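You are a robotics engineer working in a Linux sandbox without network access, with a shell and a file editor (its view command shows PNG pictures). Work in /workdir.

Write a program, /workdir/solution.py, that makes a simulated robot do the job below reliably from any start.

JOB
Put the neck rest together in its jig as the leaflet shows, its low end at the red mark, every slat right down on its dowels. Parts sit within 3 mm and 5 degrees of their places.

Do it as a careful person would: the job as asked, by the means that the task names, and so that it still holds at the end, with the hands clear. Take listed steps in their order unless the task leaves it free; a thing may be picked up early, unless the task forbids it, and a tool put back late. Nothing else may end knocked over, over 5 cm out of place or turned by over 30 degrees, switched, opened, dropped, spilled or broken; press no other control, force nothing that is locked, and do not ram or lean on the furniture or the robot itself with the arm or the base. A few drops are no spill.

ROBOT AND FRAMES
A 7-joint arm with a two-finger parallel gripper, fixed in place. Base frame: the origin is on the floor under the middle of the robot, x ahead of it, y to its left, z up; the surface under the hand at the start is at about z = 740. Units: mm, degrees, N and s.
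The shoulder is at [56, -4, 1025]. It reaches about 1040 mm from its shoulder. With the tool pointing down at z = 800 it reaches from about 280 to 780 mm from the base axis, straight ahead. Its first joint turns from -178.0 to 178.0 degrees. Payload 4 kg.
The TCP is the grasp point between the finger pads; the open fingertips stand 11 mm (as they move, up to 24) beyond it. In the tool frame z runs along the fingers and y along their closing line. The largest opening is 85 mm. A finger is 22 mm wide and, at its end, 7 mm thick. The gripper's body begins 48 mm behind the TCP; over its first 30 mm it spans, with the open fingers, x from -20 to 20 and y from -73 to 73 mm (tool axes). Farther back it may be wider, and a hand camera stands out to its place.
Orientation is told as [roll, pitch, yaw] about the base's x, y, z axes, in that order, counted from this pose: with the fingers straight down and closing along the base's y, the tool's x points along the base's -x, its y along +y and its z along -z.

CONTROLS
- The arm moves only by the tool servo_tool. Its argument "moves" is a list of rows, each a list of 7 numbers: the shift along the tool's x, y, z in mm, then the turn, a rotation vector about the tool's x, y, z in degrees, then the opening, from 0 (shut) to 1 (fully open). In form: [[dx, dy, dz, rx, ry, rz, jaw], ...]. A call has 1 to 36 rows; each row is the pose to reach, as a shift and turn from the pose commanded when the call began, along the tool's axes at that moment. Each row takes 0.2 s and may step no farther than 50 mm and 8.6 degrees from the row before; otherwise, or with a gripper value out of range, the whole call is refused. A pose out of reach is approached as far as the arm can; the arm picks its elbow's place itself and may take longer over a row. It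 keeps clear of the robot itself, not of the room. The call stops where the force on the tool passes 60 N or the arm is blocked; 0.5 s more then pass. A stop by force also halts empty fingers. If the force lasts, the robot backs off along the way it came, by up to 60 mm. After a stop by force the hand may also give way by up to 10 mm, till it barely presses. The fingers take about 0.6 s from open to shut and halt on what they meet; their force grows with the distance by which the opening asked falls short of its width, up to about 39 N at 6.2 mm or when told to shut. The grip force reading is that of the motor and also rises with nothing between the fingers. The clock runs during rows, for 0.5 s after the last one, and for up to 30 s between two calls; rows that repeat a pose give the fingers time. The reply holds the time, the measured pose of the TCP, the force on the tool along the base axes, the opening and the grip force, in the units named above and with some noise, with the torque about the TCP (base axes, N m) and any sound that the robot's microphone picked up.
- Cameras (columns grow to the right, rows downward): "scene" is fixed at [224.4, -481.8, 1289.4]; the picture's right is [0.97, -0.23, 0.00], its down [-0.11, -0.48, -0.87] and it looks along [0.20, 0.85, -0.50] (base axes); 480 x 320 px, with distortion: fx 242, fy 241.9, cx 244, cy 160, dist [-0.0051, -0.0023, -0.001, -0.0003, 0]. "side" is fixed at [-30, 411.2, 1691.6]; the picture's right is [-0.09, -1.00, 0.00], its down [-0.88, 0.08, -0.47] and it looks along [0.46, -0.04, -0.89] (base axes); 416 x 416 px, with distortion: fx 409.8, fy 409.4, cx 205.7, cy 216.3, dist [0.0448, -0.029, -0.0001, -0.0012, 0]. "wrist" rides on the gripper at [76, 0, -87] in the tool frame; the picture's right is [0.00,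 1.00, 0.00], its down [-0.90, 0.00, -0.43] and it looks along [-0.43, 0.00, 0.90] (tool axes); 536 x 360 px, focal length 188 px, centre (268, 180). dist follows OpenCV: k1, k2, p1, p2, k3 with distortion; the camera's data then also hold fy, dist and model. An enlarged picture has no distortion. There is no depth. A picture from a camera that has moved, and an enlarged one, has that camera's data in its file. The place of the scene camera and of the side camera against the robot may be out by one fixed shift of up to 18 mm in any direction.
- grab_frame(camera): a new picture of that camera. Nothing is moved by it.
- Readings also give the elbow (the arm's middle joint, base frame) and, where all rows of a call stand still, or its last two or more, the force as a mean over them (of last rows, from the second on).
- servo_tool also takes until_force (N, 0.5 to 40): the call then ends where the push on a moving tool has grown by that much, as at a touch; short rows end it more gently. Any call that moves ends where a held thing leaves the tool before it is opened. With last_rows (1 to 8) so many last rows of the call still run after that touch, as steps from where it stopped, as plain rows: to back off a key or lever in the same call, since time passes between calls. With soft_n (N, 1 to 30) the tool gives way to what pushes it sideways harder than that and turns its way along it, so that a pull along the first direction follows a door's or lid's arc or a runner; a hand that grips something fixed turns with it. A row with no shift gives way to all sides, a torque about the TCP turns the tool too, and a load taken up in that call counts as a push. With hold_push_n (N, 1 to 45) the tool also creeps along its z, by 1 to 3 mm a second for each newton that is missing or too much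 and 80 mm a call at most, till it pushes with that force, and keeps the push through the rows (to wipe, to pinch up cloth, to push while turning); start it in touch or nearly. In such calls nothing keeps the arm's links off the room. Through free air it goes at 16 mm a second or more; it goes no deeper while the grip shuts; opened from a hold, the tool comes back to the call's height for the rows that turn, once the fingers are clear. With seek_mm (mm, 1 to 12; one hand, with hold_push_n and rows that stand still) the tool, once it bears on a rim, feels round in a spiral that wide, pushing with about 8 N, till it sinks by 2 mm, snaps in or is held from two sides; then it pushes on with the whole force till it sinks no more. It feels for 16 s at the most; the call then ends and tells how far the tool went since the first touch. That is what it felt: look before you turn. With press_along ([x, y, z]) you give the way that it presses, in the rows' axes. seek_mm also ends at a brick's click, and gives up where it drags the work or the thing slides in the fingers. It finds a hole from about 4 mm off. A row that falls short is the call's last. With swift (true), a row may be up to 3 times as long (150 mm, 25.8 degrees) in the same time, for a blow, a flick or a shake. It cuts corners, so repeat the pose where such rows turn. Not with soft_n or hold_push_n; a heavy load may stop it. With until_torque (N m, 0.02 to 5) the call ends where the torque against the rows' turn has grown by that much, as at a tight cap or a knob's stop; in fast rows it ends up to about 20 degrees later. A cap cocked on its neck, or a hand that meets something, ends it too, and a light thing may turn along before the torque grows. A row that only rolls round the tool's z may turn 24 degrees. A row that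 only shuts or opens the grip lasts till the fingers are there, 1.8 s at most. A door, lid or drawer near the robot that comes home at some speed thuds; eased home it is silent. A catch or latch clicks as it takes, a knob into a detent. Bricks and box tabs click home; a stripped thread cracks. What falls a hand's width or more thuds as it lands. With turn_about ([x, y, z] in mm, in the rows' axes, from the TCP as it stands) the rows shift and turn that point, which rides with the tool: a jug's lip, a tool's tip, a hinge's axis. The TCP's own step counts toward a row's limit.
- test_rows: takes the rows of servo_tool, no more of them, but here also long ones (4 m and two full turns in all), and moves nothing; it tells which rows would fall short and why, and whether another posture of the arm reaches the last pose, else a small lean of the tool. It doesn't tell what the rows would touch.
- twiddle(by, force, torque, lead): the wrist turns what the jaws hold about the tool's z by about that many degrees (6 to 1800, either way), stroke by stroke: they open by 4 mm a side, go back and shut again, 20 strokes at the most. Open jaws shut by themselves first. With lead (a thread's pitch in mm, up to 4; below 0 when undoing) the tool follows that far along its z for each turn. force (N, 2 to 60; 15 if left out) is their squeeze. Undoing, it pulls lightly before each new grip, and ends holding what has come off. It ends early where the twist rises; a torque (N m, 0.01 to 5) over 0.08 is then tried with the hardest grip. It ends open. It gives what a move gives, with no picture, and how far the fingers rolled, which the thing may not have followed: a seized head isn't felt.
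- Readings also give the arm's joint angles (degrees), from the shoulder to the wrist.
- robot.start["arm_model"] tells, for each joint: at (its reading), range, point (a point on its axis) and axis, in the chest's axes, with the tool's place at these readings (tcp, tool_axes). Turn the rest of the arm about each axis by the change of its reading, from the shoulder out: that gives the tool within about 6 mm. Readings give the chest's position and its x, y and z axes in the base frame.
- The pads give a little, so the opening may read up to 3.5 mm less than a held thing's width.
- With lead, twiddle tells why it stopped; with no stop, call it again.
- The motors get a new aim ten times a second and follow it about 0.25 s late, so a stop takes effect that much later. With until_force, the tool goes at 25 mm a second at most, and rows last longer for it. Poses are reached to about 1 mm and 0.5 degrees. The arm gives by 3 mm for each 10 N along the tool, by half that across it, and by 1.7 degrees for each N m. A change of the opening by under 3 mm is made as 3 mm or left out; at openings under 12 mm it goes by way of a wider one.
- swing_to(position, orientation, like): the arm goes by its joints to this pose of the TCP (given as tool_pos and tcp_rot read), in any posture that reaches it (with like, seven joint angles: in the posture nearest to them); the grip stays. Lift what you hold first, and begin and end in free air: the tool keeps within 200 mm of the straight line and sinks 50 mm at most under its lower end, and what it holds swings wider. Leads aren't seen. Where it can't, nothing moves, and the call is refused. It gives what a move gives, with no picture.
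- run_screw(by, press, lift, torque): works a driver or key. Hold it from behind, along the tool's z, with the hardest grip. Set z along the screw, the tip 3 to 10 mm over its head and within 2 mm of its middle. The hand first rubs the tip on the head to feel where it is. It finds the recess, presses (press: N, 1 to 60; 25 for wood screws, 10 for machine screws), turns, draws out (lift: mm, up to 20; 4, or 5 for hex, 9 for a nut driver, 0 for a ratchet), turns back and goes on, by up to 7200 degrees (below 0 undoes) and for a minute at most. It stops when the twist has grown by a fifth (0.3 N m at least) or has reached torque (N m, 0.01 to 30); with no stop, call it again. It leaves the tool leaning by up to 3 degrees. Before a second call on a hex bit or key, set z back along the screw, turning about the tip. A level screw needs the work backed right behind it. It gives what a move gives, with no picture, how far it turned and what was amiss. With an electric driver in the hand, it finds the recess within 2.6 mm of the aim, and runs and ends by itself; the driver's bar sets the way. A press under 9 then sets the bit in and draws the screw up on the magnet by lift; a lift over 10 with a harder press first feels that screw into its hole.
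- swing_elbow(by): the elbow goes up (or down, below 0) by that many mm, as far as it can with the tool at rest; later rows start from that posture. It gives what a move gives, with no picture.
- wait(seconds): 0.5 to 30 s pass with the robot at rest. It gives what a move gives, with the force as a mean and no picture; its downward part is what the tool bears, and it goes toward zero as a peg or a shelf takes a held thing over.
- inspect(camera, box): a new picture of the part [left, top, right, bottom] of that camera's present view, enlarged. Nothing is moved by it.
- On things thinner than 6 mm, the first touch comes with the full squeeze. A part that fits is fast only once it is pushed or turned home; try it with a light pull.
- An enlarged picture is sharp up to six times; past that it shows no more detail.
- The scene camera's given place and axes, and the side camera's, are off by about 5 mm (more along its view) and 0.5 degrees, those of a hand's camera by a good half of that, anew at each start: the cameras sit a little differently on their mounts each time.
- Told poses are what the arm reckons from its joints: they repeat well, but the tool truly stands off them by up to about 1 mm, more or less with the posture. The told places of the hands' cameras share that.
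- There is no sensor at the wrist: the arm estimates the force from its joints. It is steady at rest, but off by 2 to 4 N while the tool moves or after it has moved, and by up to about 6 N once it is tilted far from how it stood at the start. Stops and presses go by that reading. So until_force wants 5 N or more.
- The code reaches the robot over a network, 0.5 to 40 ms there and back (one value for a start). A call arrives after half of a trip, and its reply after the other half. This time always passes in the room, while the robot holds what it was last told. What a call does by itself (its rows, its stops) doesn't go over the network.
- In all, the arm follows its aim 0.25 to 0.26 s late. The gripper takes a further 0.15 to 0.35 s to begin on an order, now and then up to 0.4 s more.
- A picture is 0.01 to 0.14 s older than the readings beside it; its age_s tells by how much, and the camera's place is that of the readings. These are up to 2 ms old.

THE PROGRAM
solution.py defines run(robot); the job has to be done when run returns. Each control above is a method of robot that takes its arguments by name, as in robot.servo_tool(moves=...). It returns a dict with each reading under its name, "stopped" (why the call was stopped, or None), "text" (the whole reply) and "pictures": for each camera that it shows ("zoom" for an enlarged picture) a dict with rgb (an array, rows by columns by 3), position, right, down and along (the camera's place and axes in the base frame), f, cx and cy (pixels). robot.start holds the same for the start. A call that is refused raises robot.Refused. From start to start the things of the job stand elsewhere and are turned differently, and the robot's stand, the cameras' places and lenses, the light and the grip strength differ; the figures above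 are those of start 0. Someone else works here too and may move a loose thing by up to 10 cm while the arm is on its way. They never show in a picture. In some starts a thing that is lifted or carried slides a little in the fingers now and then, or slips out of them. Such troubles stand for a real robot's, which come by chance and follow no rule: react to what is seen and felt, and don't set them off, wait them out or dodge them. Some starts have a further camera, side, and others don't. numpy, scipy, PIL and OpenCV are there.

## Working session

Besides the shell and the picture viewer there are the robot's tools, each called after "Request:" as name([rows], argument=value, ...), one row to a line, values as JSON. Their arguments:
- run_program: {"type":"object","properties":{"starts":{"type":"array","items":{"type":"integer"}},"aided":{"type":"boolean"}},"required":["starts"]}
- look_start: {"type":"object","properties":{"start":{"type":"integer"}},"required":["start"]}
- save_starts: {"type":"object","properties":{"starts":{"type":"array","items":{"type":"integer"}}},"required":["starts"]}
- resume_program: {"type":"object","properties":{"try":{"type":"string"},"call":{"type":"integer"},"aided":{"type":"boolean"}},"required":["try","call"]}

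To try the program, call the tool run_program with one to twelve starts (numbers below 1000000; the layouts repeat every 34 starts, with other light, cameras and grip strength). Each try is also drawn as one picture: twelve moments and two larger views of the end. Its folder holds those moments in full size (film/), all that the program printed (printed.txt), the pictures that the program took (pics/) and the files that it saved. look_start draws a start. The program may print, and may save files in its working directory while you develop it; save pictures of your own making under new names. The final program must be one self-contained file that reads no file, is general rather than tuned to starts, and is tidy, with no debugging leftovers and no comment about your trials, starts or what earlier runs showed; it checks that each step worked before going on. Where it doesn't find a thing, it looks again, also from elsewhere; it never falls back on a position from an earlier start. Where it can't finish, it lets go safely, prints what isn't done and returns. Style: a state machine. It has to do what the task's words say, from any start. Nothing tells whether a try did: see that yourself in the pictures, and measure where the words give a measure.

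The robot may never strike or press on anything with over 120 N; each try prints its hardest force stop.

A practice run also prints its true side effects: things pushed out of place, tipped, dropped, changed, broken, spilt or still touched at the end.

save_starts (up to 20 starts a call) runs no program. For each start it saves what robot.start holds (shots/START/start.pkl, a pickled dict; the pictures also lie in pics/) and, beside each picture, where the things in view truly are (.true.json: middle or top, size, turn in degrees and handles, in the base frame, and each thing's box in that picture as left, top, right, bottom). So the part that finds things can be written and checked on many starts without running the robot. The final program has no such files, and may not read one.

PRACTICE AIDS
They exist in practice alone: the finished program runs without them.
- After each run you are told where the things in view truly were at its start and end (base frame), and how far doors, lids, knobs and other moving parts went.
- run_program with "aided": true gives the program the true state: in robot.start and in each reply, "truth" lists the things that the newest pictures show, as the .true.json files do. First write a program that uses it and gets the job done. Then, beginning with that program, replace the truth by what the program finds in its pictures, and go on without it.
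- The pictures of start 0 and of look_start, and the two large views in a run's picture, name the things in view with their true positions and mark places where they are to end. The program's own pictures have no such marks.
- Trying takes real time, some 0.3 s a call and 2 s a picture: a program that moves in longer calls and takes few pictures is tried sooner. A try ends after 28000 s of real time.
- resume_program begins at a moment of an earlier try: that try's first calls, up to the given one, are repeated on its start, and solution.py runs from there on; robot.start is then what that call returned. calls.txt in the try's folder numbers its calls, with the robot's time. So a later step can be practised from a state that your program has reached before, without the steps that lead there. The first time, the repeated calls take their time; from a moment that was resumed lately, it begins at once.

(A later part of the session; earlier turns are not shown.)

```bash
cd /workdir; cat mk.sh; wc -l src/*.py; cat src/a_head.py src/b_geom.py src/c_view.py
```

```text
#!/bin/bash
cd /workdir
python3 - "$@" <<'P'
import glob,sys
t='\n\n\n'.join(open(f).read().strip('\n') for f in sorted(glob.glob('src/[a-z]_*.py')))+'\n'
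open('dev/core.py','w').write(t+open('dev/debug.py').read())
open('solution.py','w').write(t+open('dev/debug.py').read()+''.join(open(f).read() for f in sys.argv[1:])+open('dev/footer.py').read())
P
   15 src/a_head.py
  326 src/b_geom.py
  186 src/c_view.py
  256 src/d_find.py
  216 src/e_arm.py
  281 src/f_plan.py
  437 src/g_job.py
 1717 total
"""Assemble the neck rest in its jig: two stretchers, two cheeks, seven slats.

Everything is found with the hand's camera, whose mounting is first calibrated on the jig.
Poses are 4 x 4 matrices in the base frame (mm). A part's frame has x along its length
(a cheek's points to its high end), z up, and its origin in the middle of its underside.
"""
from contextlib import suppress
from dataclasses import dataclass, replace
from functools import cache
from itertools import product

import cv2
import numpy as np
from scipy.spatial.transform import Rotation

# ----------------------------------------------------------------------------- poses

X, Y, Z = np.eye(3)
TOOL_DOWN = np.diag([-1.0, 1.0, -1.0])


def pose(position=(0, 0, 0), rotation=np.eye(3)):
    matrix = np.eye(4)
    matrix[:3, :3], matrix[:3, 3] = rotation, position
    return matrix


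def turn(vector):
    return Rotation.from_rotvec(vector, degrees=True).as_matrix()


def turn_vector(rotation):
    return Rotation.from_matrix(rotation[:3, :3]).as_rotvec(degrees=True)


def level_pose(x, y, z, yaw):
    return pose((x, y, z), turn(Z * yaw))


def roll(angle):
    return pose(rotation=turn(X * angle))


def nudge(delta):
    """The pose for a shift (mm) and a rotation vector (degrees)."""
    return pose(delta[:3], turn(delta[3:]))


def shifted(matrix, shift):
    return pose(matrix[:3, 3] + shift, matrix[:3, :3])


def inverse(matrix):
    return pose(-matrix[:3, 3] @ matrix[:3, :3], matrix[:3, :3].T)


def apply(matrix, points):
    return np.asarray(points, float) @ matrix[:3, :3].T + matrix[:3, 3]


def offset(reference, matrix):
    """Shift and rotation vector that lead from one pose to another, in the first one's axes."""
    relative = inverse(reference) @ matrix
    return np.r_[relative[:3, 3], turn_vector(relative)]


def blend(start, end, share):
    return start @ nudge(offset(start, end) * share)


def wrap(angle):
    return (angle + 180) % 360 - 180


def bearing(vector):
    return np.degrees(np.arctan2(vector[1], vector[0]))


def norm(vectors):
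    return np.linalg.norm(vectors, axis=-1)


def unit(vectors):
    vectors = np.asarray(vectors, float)
    return vectors / np.maximum(norm(vectors), 1e-9)[..., None]


def hand_axes(yaw, lean):
    """Fingers down, camera towards yaw, and the wrist leaning away from the camera's side."""
    return turn(Z * (yaw + 180)) @ TOOL_DOWN @ turn(Y * lean)


def lattice(xs, ys, zs):
    return np.array(list(product(xs, ys, zs)), float)


def box_distance(gaps):
    """The distance from a box (below 0 inside it), from the gaps to its sides along each axis."""
    return norm(np.maximum(gaps, 0)) + np.minimum(gaps.max(-1), 0)


# ----------------------------------------------------------------------------- the kit

PLATE = (104.0, 139.0, 12.0)       # the jig's half depth, half width and thickness
BLOCK_HEIGHT = 10.0
SLOT_X, NOTCH_Y = 70.0, 100.0      # where stretchers and cheeks sit in the jig
FACET, FACET_SLOPES = 40.0, np.array([4.0, 10.0, 16.0, 22.0, 22.0, 12.0, 0.0])
DOWEL_RADIUS, DOWEL_LENGTH = 4.0, 15.0
SLAT_COLOURS = ("pale", "dark", "pale", "pale", "pale", "dark", "pale")   # from the low end

CHEEK_X = np.r_[0, np.cumsum(FACET * np.cos(np.radians(FACET_SLOPES)))]
CHEEK_X -= CHEEK_X[-1] / 2
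CHEEK_Z = 32.0 + np.r_[0, np.cumsum(FACET * np.sin(np.radians(FACET_SLOPES)))]
DOWELS = [pose((x, 0, z), turn(-Y * slope)) for x, z, slope in
          zip((CHEEK_X[1:] + CHEEK_X[:-1]) / 2, (CHEEK_Z[1:] + CHEEK_Z[:-1]) / 2, FACET_SLOPES)]

SHARP, ROUNDED, INNER = 0, 1, 2    # an edge shows always, only as outline, or only with both faces


class Outline:
    """Points on a thing's edges, each with its tangent and the normals of its two faces."""

    def __init__(self):
        self.samples = np.zeros((0, 13))

    def add(self, point, tangent, first, second, sort):
        self.samples = np.vstack([self.samples, np.r_[point, unit(tangent), unit(first), unit(second), sort]])

    def line(self, start, end, first, second, sort=SHARP, spacing=6.0):
        start, end = np.array(start, float), np.array(end, float)
        count = round(norm(end - start) / spacing)
        for share in (np.arange(count) + 0.75) / (count + 0.5):
            self.add(start + share * (end - start), end - start, first, second, sort)

    def ring(self, frame, radius, height, first, second, sort=SHARP, count=12):
        """A circle about a frame's z; its faces' normals are given as (outward, upward)."""
        axis = frame[:3, 2]
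        for angle in np.arange(count) * 360 / count:
            out = frame[:3, :3] @ turn(Z * angle) @ X
            self.add(frame[:3, 3] + radius * out + height * axis, np.cross(axis, out),
                     first[0] * out + first[1] * axis, second[0] * out + second[1] * axis, sort)

    def facing(self, eye):
        """Points and tangents of the edges that face an eye at this place."""
        sight = eye - self.samples[:, :3]
        first = (sight * self.samples[:, 6:9]).sum(1) > 0
        second = (sight * self.samples[:, 9:12]).sum(1) > 0
        shown = np.choose(self.samples[:, 12].astype(int), [first | second, first ^ second, first & second])
        return self.samples[shown, :3], self.samples[shown, 3:6]

    def contains(self, points, margin=0.0):
        return np.zeros(points.shape[:-1], bool)


class Board(Outline):
    """A wooden part: a side profile (x, z, anticlockwise) of even thickness."""

    def __init__(self, profile, thickness, chamfer, grip_x=0.0):
        super().__init__()
        self.profile = np.array(profile, float)
        self.half_length, self.height = self.profile.max(0)
        self.thickness, self.grip_x, self.dowels = thickness, grip_x, []
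        corners = np.insert(self.profile, 1, 0, axis=1)
        runs = unit(np.roll(corners, -1, 0) - corners)
        normals = np.cross(Y, runs)
        half = Y * thickness / 2
        for k, (start, end) in enumerate(zip(corners, np.roll(corners, -1, 0))):
            for side in (-1, 1):
                if normals[k, 2] > 0.5:
                    bevel, sunk, inset = normals[k] + side * Y, -chamfer * normals[k], -chamfer * side * Y
                    self.line(start + side * half + sunk, end + side * half + sunk, side * Y, bevel)
                    self.line(start + side * half + inset, end + side * half + inset, bevel, normals[k], ROUNDED)
                else:
                    spacing = 3.0 if norm(end - start) < 30 and abs(normals[k, 0]) > 0.9 else 6.0
                    self.line(start + side * half, end + side * half, side * Y, normals[k], spacing=spacing)
            if runs[k] @ runs[k - 1] < 0.8:
                sort = INNER if runs[k] @ normals[k - 1] > 0 else SHARP
                self.line(start - half, start + half, normals[k - 1], normals[k], sort, spacing=2.5)
        upper = np.flatnonzero(normals[:, 2] > 0.5)[::-1]
        lower = np.flatnonzero(normals[:, 2] < -0.5)
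        self.top_line = np.array([self.profile[(k + i) % len(corners)] for k in upper for i in (1, 0)]).T
        self.foot_line = np.array([self.profile[(k + i) % len(corners)] for k in lower for i in (0, 1)]).T
        self.points = np.vstack([lattice([x], (-thickness / 2, 0, thickness / 2),
                                         np.linspace(self.foot(x), self.top(x), max(int(self.top(x) / 16) + 2, 3)))
                                 for x in np.linspace(-self.half_length, self.half_length, 25)])

    def top(self, x):
        return np.interp(x, *self.top_line)

    def foot(self, x):
        return np.interp(x, *self.foot_line)

    def drill(self, x):
        frame = pose((x, 0, self.height))
        self.ring(frame, 4.3, -1.2, (-1, 1), (-1, 0), count=16)
        self.ring(frame, 5.5, 0.0, (0, 1), (-1, 1), ROUNDED, count=16)

    def add_dowel(self, frame):
        self.dowels.append(frame)
        self.points = np.vstack([self.points, apply(frame, lattice((-3, 3), (-3, 3), (DOWEL_LENGTH,)))])
        self.height = max(self.height, apply(frame, Z * DOWEL_LENGTH)[2])
        self.ring(frame, DOWEL_RADIUS, 0.0, (0, 1), (1, 0), INNER)
        self.ring(frame, DOWEL_RADIUS, DOWEL_LENGTH - 1.4, (1, 0), (1, 1))
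        self.ring(frame, DOWEL_RADIUS - 1.4, DOWEL_LENGTH, (1, 1), (0, 1), ROUNDED)
        for angle in range(0, 360, 20):
            out, before, after = (frame[:3, :3] @ turn(Z * (angle + a)) @ X for a in (0, -10, 10))
            foot = frame[:3, 3] + DOWEL_RADIUS * out
            self.line(foot, foot + frame[:3, 2] * (DOWEL_LENGTH - 1.4), before, after, ROUNDED, spacing=4)

    def distance(self, points):
        """Roughly how far points (in the part's frame) lie from the wood; below 0 inside it."""
        x, y, z = np.moveaxis(points, -1, 0)
        gaps = np.stack([abs(x) - self.half_length, abs(y) - self.thickness / 2,
                         np.maximum(z - self.top(x), self.foot(x) - z)], -1)
        nearest = box_distance(gaps)
        for frame in self.dowels:
            local = apply(inverse(frame), points)
            nearest = np.minimum(nearest, np.maximum(norm(local[..., :2]) - DOWEL_RADIUS,
                                                     abs(local[..., 2] - DOWEL_LENGTH / 2) - DOWEL_LENGTH / 2))
        return nearest

    def contains(self, points, margin=0.0):
        return self.distance(points) < margin


def make_stretcher():
    notch = [(12, 28), (10.5, 26.5), (10.5, 14), (-10.5, 14), (-10.5, 26.5), (-12, 28)]
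    notches = [(x + dx, z) for x in (NOTCH_Y, -NOTCH_Y) for dx, z in notch]
    return Board([(-125, 0), (125, 0), (125, 28), *notches, (-125, 28)], 16.0, 0.8)


def make_cheek():
    notches = [(x + dx, z) for x in (-SLOT_X, SLOT_X) for dx, z in ((-8.5, 0), (-8.5, 14), (8.5, 14), (8.5, 0))]
    cheek = Board([(CHEEK_X[0], 0), *notches, (CHEEK_X[-1], 0), *zip(CHEEK_X[::-1], CHEEK_Z[::-1])],
                  20.0, 0.5, grip_x=25.0)
    for frame in DOWELS:
        cheek.add_dowel(frame)
    return cheek


def make_slat():
    slat = Board([(-140, 0), (140, 0), (140, 15), (-140, 15)], 29.0, 1.2)
    for x in (-NOTCH_Y, NOTCH_Y):
        slat.drill(x)
    return slat


class Jig(Outline):
    """The plate's rim, its screws and the red mark; the origin is the middle of its top."""

    def __init__(self):
        super().__init__()
        depth, width, thickness = PLATE
        for a, b in product((-1, 1), (-1, 1)):
            self.ring(pose((96.0 * a, 131.0 * b, 0)), 4.0, 0.4, Z[1:], Z[1:], count=16)
        for side, (z, face) in product((-1, 1), ((0, Z), (-thickness, -Z))):
            self.line((side * depth, -width, z), (side * depth, width, z), face, side * X, ROUNDED, spacing=12)
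            self.line((-48, side * width, z), (48, side * width, z), face, side * Y, ROUNDED, spacing=8)
        self.line((-85, -35, 0.2), (-85, 35, 0.2), Z, Z)
        for side in (-1, 1):
            self.line((-103, 35 * side, 0.2), (-85, 35 * side, 0.2), Z, Z, spacing=3)
        self.points = lattice(np.linspace(-depth, depth, 15), np.linspace(-width, width, 19), (BLOCK_HEIGHT,))

    def distance(self, points):
        """How far points lie from the plate, its guide blocks and its end stops."""
        folded = np.concatenate([abs(points[..., :2]), points[..., 2:]], -1)
        boxes = [((0, 0, -PLATE[2]), PLATE), ((SLOT_X, 131.5, 0), (15, 6, BLOCK_HEIGHT))]
        boxes += [((SLOT_X + side, 60, 0), (6, 15, BLOCK_HEIGHT)) for side in (-14.5, 14.5)]
        return np.min([box_distance(abs(folded - middle) - half) for middle, half in boxes], 0)


def at_leaflet(jig, points):
    """Which points lie in the room behind the jig that is left to the leaflet."""
    x, y, z = np.moveaxis(apply(inverse(jig), points), -1, 0)
    return (x > 155 + 0.36 * (z + PLATE[2])) & (abs(y) < 340) & (z < 270)


STRETCHER, CHEEK, SLAT, JIG = make_stretcher(), make_cheek(), make_slat(), Jig()
SHAPES = {"stretcher": STRETCHER, "cheek": CHEEK, "pale": SLAT, "dark": SLAT, "jig": JIG}


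@dataclass(eq=False)
class Part:
    kind: str
    pose: np.ndarray

    @property
    def shape(self):
        return SHAPES[self.kind]

    @property
    def points(self):
        return apply(self.pose, self.shape.points)

    @property
    def middle(self):
        return self.points.mean(0)

    def distance(self, points):
        return self.shape.distance(apply(inverse(self.pose), points))


# ----------------------------------------------------------------------------- the hand

MAX_OPENING = 85.0
WRIST_LENGTH = 309.5               # from the wrist's centre to the TCP
CAMERA_IN_TOOL = pose((76.3, 0, -87), np.array([[0, 1, 0], [-0.9026, 0, -0.4305], [-0.4305, 0, 0.9026]]).T)


def fingertip_depth(opening):
    return np.interp(opening, (0, 17, 29, 45, 65, 85), (24.3, 24.1, 23.5, 21.8, 17.8, 11.0))


def hand_blocks(opening):
    """Corners of blocks (tool frame) that enclose the fingers and their links, then the body."""
    gap, tip = opening / 2, fingertip_depth(opening)
    blocks = []
    for side in (-1, 1):
        blocks += [lattice((-11, 11), (side * gap, side * (gap + 7.5)), (tip - 38, tip)),
                   lattice((-7, 7), (side * gap, side * (gap + 13.5)), (tip - 43, tip - 6)),
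                   np.array([(x, side * y, z) for x in (-17, 17) for y, z in
                             ((gap, tip - 42), (gap + 31, tip - 46), (7, -78), (70, -70))])]
    return blocks + [lattice((-20, 20), (-42, 42), (-90, -49))]


@cache
def hand_points(opening):
    """Points all over the hand, its camera and the wrist (tool frame), for checks of clearance."""
    points = []
    for block in hand_blocks(opening) + [lattice((62, 98), (-22, 22), (-118, -82)),
                                         lattice((-57, 57), (-20, 20), (-122, -84)),
                                         lattice((-38, 38), (-38, 38), (-WRIST_LENGTH, -122))]:
        shares = lattice(*(np.linspace(0, 1, 2 + int(norm(block[k] - block[0]) / 21)) for k in (4, 2, 1)))
        weights = (1 - abs(shares[:, None] - lattice((0, 1), (0, 1), (0, 1)))).prod(2)
        points.append(weights[(shares % 1 == 0).any(1)] @ block)
    return np.vstack(points)


def way_out(tool):
    """The steepest way up that keeps the fingers parallel to the faces between them."""
    return unit(Z - tool[:3, 1] * tool[2, 1])
# ----------------------------------------------------------------------------- pictures

class View:
    """A picture and its camera; mount corrects the told place of the hand's camera."""

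    def __init__(self, picture, mount=np.eye(4), opening=None):
        self.told = pose(picture["position"], np.column_stack([picture[k] for k in ("right", "down", "along")]))
        self.mount = mount
        self.focal = picture["f"]
        self.centre = np.array([picture["cx"], picture["cy"]]) - 0.5
        self.levels = picture["rgb"].astype(np.float32) + 20
        self.colour = np.log(self.levels)
        self.open = np.ones(self.colour.shape[:2], np.uint8)
        if opening is not None:
            for block in hand_blocks(opening):
                pixels = self.project(apply(self.tool, block))
                cv2.fillConvexPoly(self.open, cv2.convexHull(np.round(pixels).astype(np.int32)), 0)
            self.open = cv2.erode(self.open, np.ones((2 * round(self.focal / 60) + 1,) * 2, np.uint8))
        self.open[:3] = self.open[-3:] = self.open[:, :3] = self.open[:, -3:] = 0

    @property
    def camera(self):
        return self.told @ self.mount

    @property
    def eye(self):
        return self.camera[:3, 3]

    @property
    def tool(self):
        return self.told @ inverse(CAMERA_IN_TOOL)

    def project(self, points):
        local = apply(inverse(self.camera), points)
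        return local[..., :2] / np.maximum(local[..., 2:], 1.0) * self.focal + self.centre

    def sample(self, image, pixels, interpolation=cv2.INTER_LINEAR):
        """An image's values at an array of pixel places."""
        grid = np.clip(pixels, -9999, 9999).astype(np.float32).reshape(len(pixels), -1, 2)
        values = cv2.remap(image, grid, None, interpolation, borderMode=cv2.BORDER_REPLICATE)
        return values.reshape(pixels.shape[:-1] + image.shape[2:])

    def shows(self, pixels):
        return self.sample(self.open, pixels, cv2.INTER_NEAREST) > 0


class Edges:
    """The edges of a thing that a view should show, and the contrast found across each."""

    STEP = 0.5           # pixels between samples across an edge
    FAINT = 0.035        # the least contrast that counts as an edge

    def __init__(self, view, shape, place, reach, others=()):
        eye = apply(inverse(place), view.eye)
        points, tangents = shape.facing(eye)
        rays = points[:, None] + unit(eye - points)[:, None] * np.geomspace(1.5, 110, 14)[:, None]
        hidden = shape.contains(rays, -0.3).any(1)
        for other in others:
            hidden |= (other.distance(apply(place, rays)) < -0.3).any(1)
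        pixels = view.project(apply(place, points))
        keep = ~hidden & view.shows(pixels)
        self.view, self.points, self.pixels = view, points[keep], pixels[keep]
        self.count = keep.sum()
        if not self.count:
            return
        along = unit(view.project(apply(place, self.points + 0.1 * tangents[keep])) - self.pixels)
        self.across = along[:, ::-1] * (1, -1)
        self.scale = apply(inverse(view.camera) @ place, self.points)[:, 2] / view.focal    # mm per pixel
        half = int(min(reach / self.scale.min(), 60) / self.STEP) + 6
        steps = np.arange(-half, half + 1) * self.STEP
        grid = (self.pixels[:, None, None] + steps[:, None, None] * self.across[:, None, None]
                + np.array([-1.0, 0.0, 1.0])[:, None] * along[:, None, None])
        colours = view.sample(view.levels, grid, cv2.INTER_CUBIC).mean(2)
        colours /= colours[:, half - 6:half + 7].mean(1, keepdims=True)
        self.contrast = norm(colours[:, 4:] - colours[:, :-4]) * view.shows(grid[:, 2:-2, 1])
        self.steps = steps[2:-2]

    def nearest(self, reach):
        """For each edge point the offset (mm) of the likeliest edge near it, and a weight."""
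        before, middle, after = self.contrast[:, :-2], self.contrast[:, 1:-1], self.contrast[:, 2:]
        spread = np.maximum(reach, 1.2 * self.scale)[:, None]
        merit = (np.sqrt(middle) * ((middle >= before) & (middle > after) & (middle > self.FAINT))
                 * np.maximum(1 - (self.steps[1:-1] * self.scale[:, None] / (1.5 * spread)) ** 2, 0))
        rows, best = np.arange(self.count), merit.argmax(1)
        a, b, c = before[rows, best], middle[rows, best], after[rows, best]
        fine = np.clip(0.5 * (a - c) / np.minimum(a - 2 * b + c, -1e-6), -0.5, 0.5)
        return (self.steps[1:-1][best] + fine * self.STEP) * self.scale, (merit.max(1) > 0) * b / (b + 0.15)

    def motion(self, place):
        """How far (mm) the points would move across their edges if the thing had this pose."""
        return ((self.view.project(apply(place, self.points)) - self.pixels) * self.across).sum(1) * self.scale


def robust_step(slopes, gaps, weights, reach, spread, so_far):
    """One weighted least-squares step that plays down outliers and heeds a prior spread."""
    prior = 1 / np.maximum(spread, 1e-4) ** 2
    step = np.zeros(len(spread))
    for width in (1.0, 0.6, 0.4, 0.3):
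        trust = 4 * weights / (1 + ((gaps - slopes @ step) / (width * reach)) ** 2) ** 2
        step = np.linalg.solve(slopes.T @ (slopes * trust[:, None]) + np.diag(prior),
                               slopes.T @ (trust * gaps) - prior * so_far)
    return step


def fit(shape, place, views, spread, reaches=(3.0, 2.0, 1.2, 0.8), others=()):
    """Move a thing's pose till its edges lie on those in the views.

    spread tells how far the pose may be out: along and about level axes with x along the thing.
    """
    frame = level_pose(*place[:3, 3], bearing(place[:3, 0]))
    tilt, delta = inverse(frame) @ place, np.zeros(6)
    for reach in reaches:
        now = frame @ nudge(delta) @ tilt
        edges = [e for e in (Edges(view, shape, now, 1.5 * reach, others) for view in views) if e.count]
        if not edges:
            break
        gaps, weights = np.hstack([e.nearest(reach) for e in edges])
        slopes = np.array([np.hstack([e.motion(frame @ nudge(delta + 0.01 * axis) @ tilt) for e in edges])
                           for axis in np.eye(6)]).T / 0.01
        delta += robust_step(slopes, gaps, weights, reach, np.array(spread, float), delta)
    return frame @ nudge(delta) @ tilt


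def agreement(shape, place, views, others=()):
    """How well (0 to 1) the views bear out a thing's lengthwise edges, and its crosswise ones."""
    hits, crosswise = [np.zeros(0)], [np.zeros(0, bool)]
    for edges in (Edges(view, shape, place, 3.0, others) for view in views):
        if edges.count:
            gaps, weights = edges.nearest(1.5)
            hits.append(weights * np.exp(-(gaps / np.maximum(0.9, 1.1 * edges.scale)) ** 2))
            crosswise.append(abs(edges.motion(place @ pose(X))) > 0.4)
    hits, crosswise = np.hstack(hits), np.hstack(crosswise)
    return tuple(hits[which].sum() / max(which.sum(), 10) for which in (~crosswise, crosswise))


def calibrate(views, jig, height_spread):
    """Fit the jig's pose and the camera's mounting together, allowing for the arm's error in each view."""
    mount_spread, arm_spread = (3, 3, 5, 0.25, 0.25, 0.25), (0.5, 0.5, 0.5, 0.08, 0.08, 0.08)
    spread = np.r_[50, 50, height_spread, 0, 0, 20, mount_spread, np.tile(arm_spread, len(views))]
    delta = np.zeros(len(spread))

    def arrange(values):
        for view, own in zip(views, values[12:].reshape(-1, 6)):
            view.mount = nudge(values[6:12] + own)
        return jig @ nudge(values[:6])

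    for reach in (10.0, 7.0, 5.0, 3.5, 2.5, 1.8, 1.5, 1.5):
        edges = [e for e in (Edges(view, JIG, arrange(delta), 1.5 * reach) for view in views) if e.count]
        if not edges:
            break
        gaps, weights = np.hstack([e.nearest(reach) for e in edges])
        slopes = np.array([np.hstack([e.motion(arrange(delta + 0.01 * axis)) for e in edges])
                           for axis in np.eye(len(delta))[:12]]).T / 0.01
        owners = np.repeat([views.index(e.view) for e in edges], [e.count for e in edges])
        slopes = np.hstack([slopes] + [slopes[:, 6:] * (owners == k)[:, None] for k in range(len(views))])
        delta += robust_step(slopes, gaps, weights / 4, reach, spread, delta)
    return arrange(delta), nudge(delta[6:12])


def find_jig(view, height):
    """The jig's rough pose from a red bar at the rim of a green plate, with a score; or None."""
    cell, span = 3.0, 900.0
    xs = np.arange(-span, span, cell)
    grid = np.stack([*np.meshgrid(xs, xs), np.full((len(xs),) * 2, height)], -1)
    pixels = view.project(grid)
    colour, shown = view.sample(view.colour, pixels), view.shows(pixels)
    redness = colour[..., 0] - colour[..., 1]
    count, labels = cv2.connectedComponents(((redness > 0.55) & shown).astype(np.uint8))
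    plate = np.array(list(product(np.linspace(-70, 95, 12), np.linspace(-125, 125, 16), [0])))
    rim = np.array([(x, y, 0) for x in (-120, 120) for y in np.linspace(-125, 125, 16)])
    best = None
    for label in range(1, count):
        bar = grid[labels == label]
        if not 600 < len(bar) * cell ** 2 < 2600:
            continue
        for yaw in range(0, 360, 2):
            place = pose(bar.mean(0), turn(Z * yaw)) @ pose(94 * X)
            inner, outer = (view.project(apply(place, points)) for points in (plate, rim))
            if view.shows(inner).mean() > 0.6 and view.shows(outer).mean() > 0.4:
                greens = [(view.sample(view.colour, p) @ (-1, 1, 0))[view.shows(p)] for p in (inner, outer)]
                score = greens[0].mean() - greens[1].mean() - 0.004 * apply(inverse(place), bar)[:, 0].std()
                if score > 0.1 and (best is None or score > best[1]):
                    best = place, score
    return best
```

```bash
cd /workdir; cat src/d_find.py
```

```text
# ----------------------------------------------------------------------------- finding parts

def ramp(values, low, high):
    return np.clip((values - low) / (high - low), 0, 1)


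def wood_maps(view):
    """For each kind of part, how much each pixel looks like its upper face, judged against the bench."""
    colour = cv2.GaussianBlur(view.colour, (0, 0), 0.7)
    light, red, warmth = colour.mean(2), colour[..., 0] - colour[..., 1], colour[..., 0] - colour[..., 2]
    bench = (view.open > 0) & (warmth > min(0.06, np.median(warmth) - 0.01))
    shade, red, warmth = (values - np.median(values[bench]) for values in (light, red, warmth))
    weight = (bench & (warmth > -0.12) & (shade > -0.35)).astype(np.float32) + 1e-3
    nearby = cv2.blur(light * weight, (91, 91)) / cv2.blur(weight, (91, 91))
    brown = ramp(red, 0.02, 0.045) * ramp(red, 0.13, 0.1) * ramp(shade, -0.5, -0.15)
    pale = ramp(light - nearby, 0.0, 0.12) * ramp(red, 0.05, 0.025) * ((warmth > -0.12) | (shade > 0.12))
    return {"stretcher": brown, "cheek": brown, "pale": pale, "dark": ramp(red, 0.07, 0.1) * ramp(shade, -0.15, -0.3)}


def bright_bars(view):
    """How much each pixel looks like pale wood in any light: a bar that is brighter than both its sides."""
    colour = cv2.GaussianBlur(view.colour, (0, 0), 1.0)
    light, red = cv2.medianBlur(colour.mean(2), 5), colour[..., 0] - colour[..., 1]
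    disc = cv2.getStructuringElement(cv2.MORPH_ELLIPSE, (round(view.focal * 0.14),) * 2)
    return (ramp(cv2.morphologyEx(light, cv2.MORPH_TOPHAT, disc), 0.06, 0.2)
            * ramp(red - np.median(red), 0.05, 0.025) * ramp(light - np.median(light), -0.45, -0.25))


def guesses(view, likeness, shape, level, count):
    """The likeliest poses of a part that stands at this level, by the look of its upper face."""
    def face(xs, ys):
        return np.array([(x, y, shape.top(x)) for x in xs for y in ys])

    def looks(points, spots, yaws):
        pixels = view.project(spots[:, None] + points @ turn(Z * yaws[:, None]).transpose(0, 2, 1))
        return (view.sample(likeness, pixels) * view.shows(pixels)).mean(1)

    length, half = shape.half_length, shape.thickness / 2
    xs = np.linspace(4 - length, length - 4, 12)
    axis = np.arange(-900.0, 900.0, 4.0)
    spots = np.stack([*np.meshgrid(axis, axis), np.full((len(axis),) * 2, level)], -1) + view.eye * (1, 1, 0)
    pixels = view.project(spots + Z * shape.top(0))
    spots = spots[(view.sample(likeness, pixels) > 0.6) & view.shows(pixels)]
    found = [np.zeros((0, 5))]
    for yaw in np.arange(0.0, 360 if shape is CHEEK else 180, 2.0) * (len(spots) > 0):
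        yaws = np.array([yaw])
        kept = spots[looks(face(xs[1::3], [0]), spots, yaws) > 0.5] if len(spots) else spots
        if len(kept):
            score = (looks(face(xs, (3 - half, 0, half - 3)), kept, yaws)
                     - 0.5 * looks(face(xs, (-half - 4, half + 4)), kept, yaws)
                     - 0.3 * looks(face((-length - 5, length + 5), (3 - half, 0, half - 3)), kept, yaws)
                     + 0.2 * looks(face((4 - length, length - 4), (3 - half, 0, half - 3)), kept, yaws))
            found.append(np.column_stack([kept, np.full(len(kept), yaw), score])[score > 0.5])
    found, places = np.vstack(found), []
    while len(found) and len(places) < count:
        best = found[found[:, 4].argmax()]
        places.append(level_pose(*best[:4]))
        near = apply(inverse(places[-1]), found[:, :3])
        turned = abs(wrap(found[:, 3] - best[3]) if shape is CHEEK else wrap(2 * (found[:, 3] - best[3])) / 2)
        found = found[(abs(near[:, 0]) > 60) | (abs(near[:, 1]) > half + 3) | (turned > 12)]
    return places


ON_A_LEVEL = (8, 8, 0, 0, 0, 4)      # how far a guess at a standing part's pose may be out
ANY_WAY = (10, 10, 10, 20, 5, 5)


def face_points(shape):
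    return np.array([(x, 0, shape.top(x)) for x in np.linspace(-0.95, 0.95, 20) * shape.half_length])


def in_sight(view, points, others):
    """Which points a view shows, with none of these parts in front of them."""
    rays = points[:, None] + unit(view.eye - points)[:, None] * np.linspace(1.5, 150, 30)[:, None]
    seen = view.shows(view.project(points))
    for other in others:
        seen &= (other.distance(rays) > -0.3).all(1)
    return seen


def find_parts(views, kinds, level, known):
    """Parts of these kinds (as many as are listed, at most) that stand at a level, other than known ones."""
    maps, candidates = [wood_maps(view) for view in views], []
    for kind in set(kinds):
        for view, wood in zip(views, maps):
            for place in guesses(view, wood[kind], SHAPES[kind], level, 4 + kinds.count(kind)):
                place = fit(SHAPES[kind], place, views, ON_A_LEVEL, (6.0, 4.0, 2.5, 1.8), known)
                candidates.append((np.prod(agreement(SHAPES[kind], place, views, known)), Part(kind, place)))
    found, missing = [], list(kinds)
    for _, part in sorted(candidates, key=lambda c: -c[0]):
        others, face = known + found, apply(part.pose, face_points(part.shape))
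        if part.kind not in missing or any(other.distance(part.points).min() < -4 or
                                           other.distance(face - 5 * Z).min() < 2 for other in others):
            continue
        part.pose = fit(part.shape, part.pose, views, ON_A_LEVEL, (4.0, 2.5, 1.8), others)
        face = apply(part.pose, face_points(part.shape))
        wooden = [view.sample(wood[part.kind], view.project(face)) * in_sight(view, face, others)
                  for view, wood in zip(views, maps)]
        lengthwise, crosswise = agreement(part.shape, part.pose, views, others)
        if np.max(wooden, 0).mean() > 0.55 and lengthwise > 0.42 and crosswise > 0.3:
            found.append(part)
            missing.remove(part.kind)
    return found


def refit(shape, place, views, spread, shifts=(np.zeros(3),), others=()):
    """Fit a part from some shifts of its pose; returns the best pose and how well the views bear it out."""
    fits = [fit(shape, place @ pose(shift), views, spread, (4.0, 2.5, 1.5, 1.0), others) for shift in shifts]
    return max(((f, np.prod(agreement(shape, f, views, others))) for f in fits), key=lambda c: c[1])


# ----------------------------------------------------------------------------- finding a part in any pose

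class Silhouettes:
    """Scores poses of a part by how well its outline covers wood of its colour that nothing else explains."""

    def __init__(self, views, maps, shape, known):
        self.views, self.shape, self.jig = views, shape, known[0].pose
        self.inner, self.outer = [], []
        for view, likeness in zip(views, maps):
            explained = np.zeros(view.open.shape, np.float32)
            for points in (part.points for part in known if part.shape is not JIG):
                cv2.fillConvexPoly(explained, cv2.convexHull(np.round(view.project(points)).astype(np.int32)), 1)
            likeness = cv2.GaussianBlur(likeness, (0, 0), 1.0)
            self.inner.append(np.where(view.open, likeness * (1 - 0.6 * explained), 0.3).astype(np.float32))
            self.outer.append(likeness * (1 - explained) * view.open)

    def covered(self, points):
        return np.prod([view.sample(inner, view.project(points)) for view, inner in zip(self.views, self.inner)], 0)

    def score(self, places):
        shape, total = self.shape, 0
        xs = np.linspace(-0.96, 0.96, 8) * shape.half_length
        heights = shape.top(xs)
        along, sideways, up, origin = (places[:, None, :3, k] for k in range(4))
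        middles = origin + xs[:, None] * along + heights[:, None] / 2 * up
        for view, inner, outer in zip(self.views, self.inner, self.outer):
            across = unit(np.cross(along, middles - view.eye))
            half = (abs((across * sideways).sum(-1)) * shape.thickness + abs((across * up).sum(-1)) * heights) / 2
            inside = np.hstack([middles + across * half[..., None] * share for share in (-0.6, 0.6)])
            outside = np.hstack([middles + across * (half[..., None] + 4) * side for side in (-1, 1)]
                                + [middles[:, [0, -1]] + along * np.array([[-gap], [gap]]) for gap in (12, 20)])
            total += view.sample(inner, view.project(inside)).mean(1)
            total -= 0.6 * view.sample(outer, view.project(outside)).mean(1)
        sunk = middles[..., 2] < self.jig[2, 3] - PLATE[2]
        return total / len(self.views) - (sunk | at_leaflet(self.jig, middles)).mean(1)

    def likeliest(self, near, bench, count):
        """A few different poses round a spot that score well, found by climbing from many random ones."""
        random = np.random.default_rng(0)
        spots = random.uniform((*near[:2] - 170, bench + 5), (*near[:2] + 170, bench + 135), (30000, 3))
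        odds = self.covered(spots).astype(float) * ~at_leaflet(self.jig, spots) + 1e-6
        spots = spots[random.choice(len(spots), 20000, p=odds / odds.sum())]
        angles = np.column_stack([random.uniform(-180, 180, (len(spots), 2)), random.normal(0, 12, len(spots))])
        places = np.tile(np.eye(4), (len(spots), 1, 1))
        places[:, :3, :3] = Rotation.from_euler("ZYX", angles[:, [0, 2, 1]], degrees=True).as_matrix()
        centre = pose(Z * self.shape.top(0) / 2)
        places[:, :3, 3] = spots
        places = places[np.argsort(-self.score(places @ inverse(centre)))[:300]]
        for size in np.geomspace(1, 0.15, 14):
            deltas = size * random.normal(0, (25, 5, 5, 35, 3, 3), (len(places), 8, 6))
            deltas *= random.random(deltas.shape) < 0.5
            deltas[:, 0] = 0
            steps = np.tile(np.eye(4), (len(places), 8, 1, 1))
            steps[..., :3, 3] = deltas[..., :3]
            steps[..., :3, :3] = turn(deltas[..., 3:].reshape(-1, 3)).reshape(-1, 8, 3, 3)
            children = places[:, None] @ steps
            scores = self.score(children.reshape(-1, 4, 4) @ inverse(centre)).reshape(-1, 8)
            places = children[np.arange(len(places)), scores.argmax(1)]
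        places, chosen = places[np.argsort(-scores.max(1))], []
        while len(places) and len(chosen) < count:
            chosen.append(places[0] @ inverse(centre))
            ends = np.stack([apply(inverse(places[0]), places[:, :3, 3] + x * places[:, :3, 0]) for x in (-100, 100)])
            places = places[(norm(ends[..., 1:]).max(0) > 10) | (abs(ends[..., 0].mean(0)) > 30)]
        return chosen


def rolled(shape, place, angle):
    """A part's pose after a roll about its long middle line."""
    centre = pose(Z * shape.top(0) / 2)
    return place @ centre @ roll(angle) @ inverse(centre)


def roll_of(place):
    return np.degrees(np.arctan2(place[2, 1], place[2, 2]))


def resting(shape, middle, yaw, angle, level):
    """The pose of a part that is rolled by an angle and rests on a level, under a given middle."""
    place = pose(rotation=turn(Z * yaw)) @ roll(angle)
    points = apply(place, shape.points)
    return shifted(place, (*(middle - points.mean(0))[:2], level - points[:, 2].min()))


def overlap(part, others):
    """The largest share of a part's length that lies inside another thing."""
    core = apply(part.pose, face_points(part.shape) - 6 * Z)
    return max((other.distance(core) < 0).mean() for other in others)


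def possible(part, bench, known):
    """From 1 down to 0, as a part sinks into the bench or the jig, floats, or coincides with another."""
    points = part.points
    sunk = min(points[:, 2].min() - bench, known[0].distance(points).min())
    floating = min(sunk, *(other.distance(points).min() for other in known))
    return (ramp(sunk, -7, -3) * ramp(floating, 14, 8) * ramp(overlap(part, known), 0.5, 0.2)
            * ~at_leaflet(known[0].pose, part.middle))


def evidence(part, views, known):
    return np.prod(agreement(part.shape, part.pose, views, [other for other in known if other is not part]))


def confirm(views, kind, place, bench, known):
    """The part near a pose, made level if it rests on the bench; None if it isn't there."""
    shape = SHAPES[kind]
    place, quality = refit(shape, place, views, (4, 4, 2, 3, 1, 2), [X * x for x in (0, -9, 9, -18, 18)], known)
    place, quality = refit(shape, place, views, (3, 3, 3, 3, 1, 2), lattice((0,), (0, -3, 3), (0, -3, 3)), known)
    points = apply(place, shape.points)
    flat = resting(shape, points.mean(0), bearing(place[:3, 0]), 90 * round(roll_of(place) / 90), bench)
    if norm(apply(flat, shape.points) - points).max() < 9:
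        flat, nearly = refit(shape, flat, views, ON_A_LEVEL, others=known)
        debug("   flat", quality, nearly, norm(apply(flat, shape.points) - points).max())
        place = flat if nearly > 0.7 * quality else place
    part, (lengthwise, crosswise) = Part(kind, place), agreement(shape, place, views, known)
    debug("   confirm", lengthwise, crosswise, possible(part, bench, known))
    return part if lengthwise > 0.42 and crosswise > 0.3 and possible(part, bench, known) > 0.7 else None


def find_astray(views, kind, near, bench, known):
    """A part that may lie any way up and on anything, round a spot; or None. known begins with the jig."""
    shape, candidates = SHAPES[kind], []

    def judged(guess, reaches):
        part = Part(kind, fit(shape, guess, views, ANY_WAY, reaches, known))
        return evidence(part, views, known) * possible(part, bench, known), part.pose

    looks = [[wood_maps(view)[kind] for view in views]]
    if kind == "pale":
        looks.append([np.maximum(wood / 2, bright_bars(view)) for view, wood in zip(views, looks[0])])
    for maps in looks:
        for guess, angle in product(Silhouettes(views, maps, shape, known).likeliest(near, bench, 6),
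                                    range(0, 180 if shape is SLAT else 360, 30)):
            candidates.append(judged(rolled(shape, guess, angle), (7.0, 4.5, 3.0)))
    best = sorted(candidates, key=lambda c: -c[0])[:6]
    place = max((judged(place @ pose(X * slide), (5.0, 3.0, 2.0, 1.3)) for _, place in best for slide in (0, -9, 9)),
                key=lambda c: c[0])[1]
    part = confirm(views, kind, rolled(shape, place, 180 * (shape is SLAT and place[2, 2] < 0)), bench, known)
    debug("astray", kind, *([] if part is None else [part.pose[:3, 3], bearing(part.pose[:3, 0]), roll_of(part.pose), evidence(part, views, known)]), np.array([c[0] for c in best]))
    if part is None:
        return None
    # A known part that this one would hide must not be seen better than it.
    rivals = [evidence(other, views, known) for other in known[1:] if
              np.mean([in_sight(view, apply(other.pose, face_points(other.shape)), [part]) for view in views]) < 0.4
              and other.distance(part.points).min() < 5]
    return part if evidence(part, views, known) > max([0.2] + rivals) else None
```

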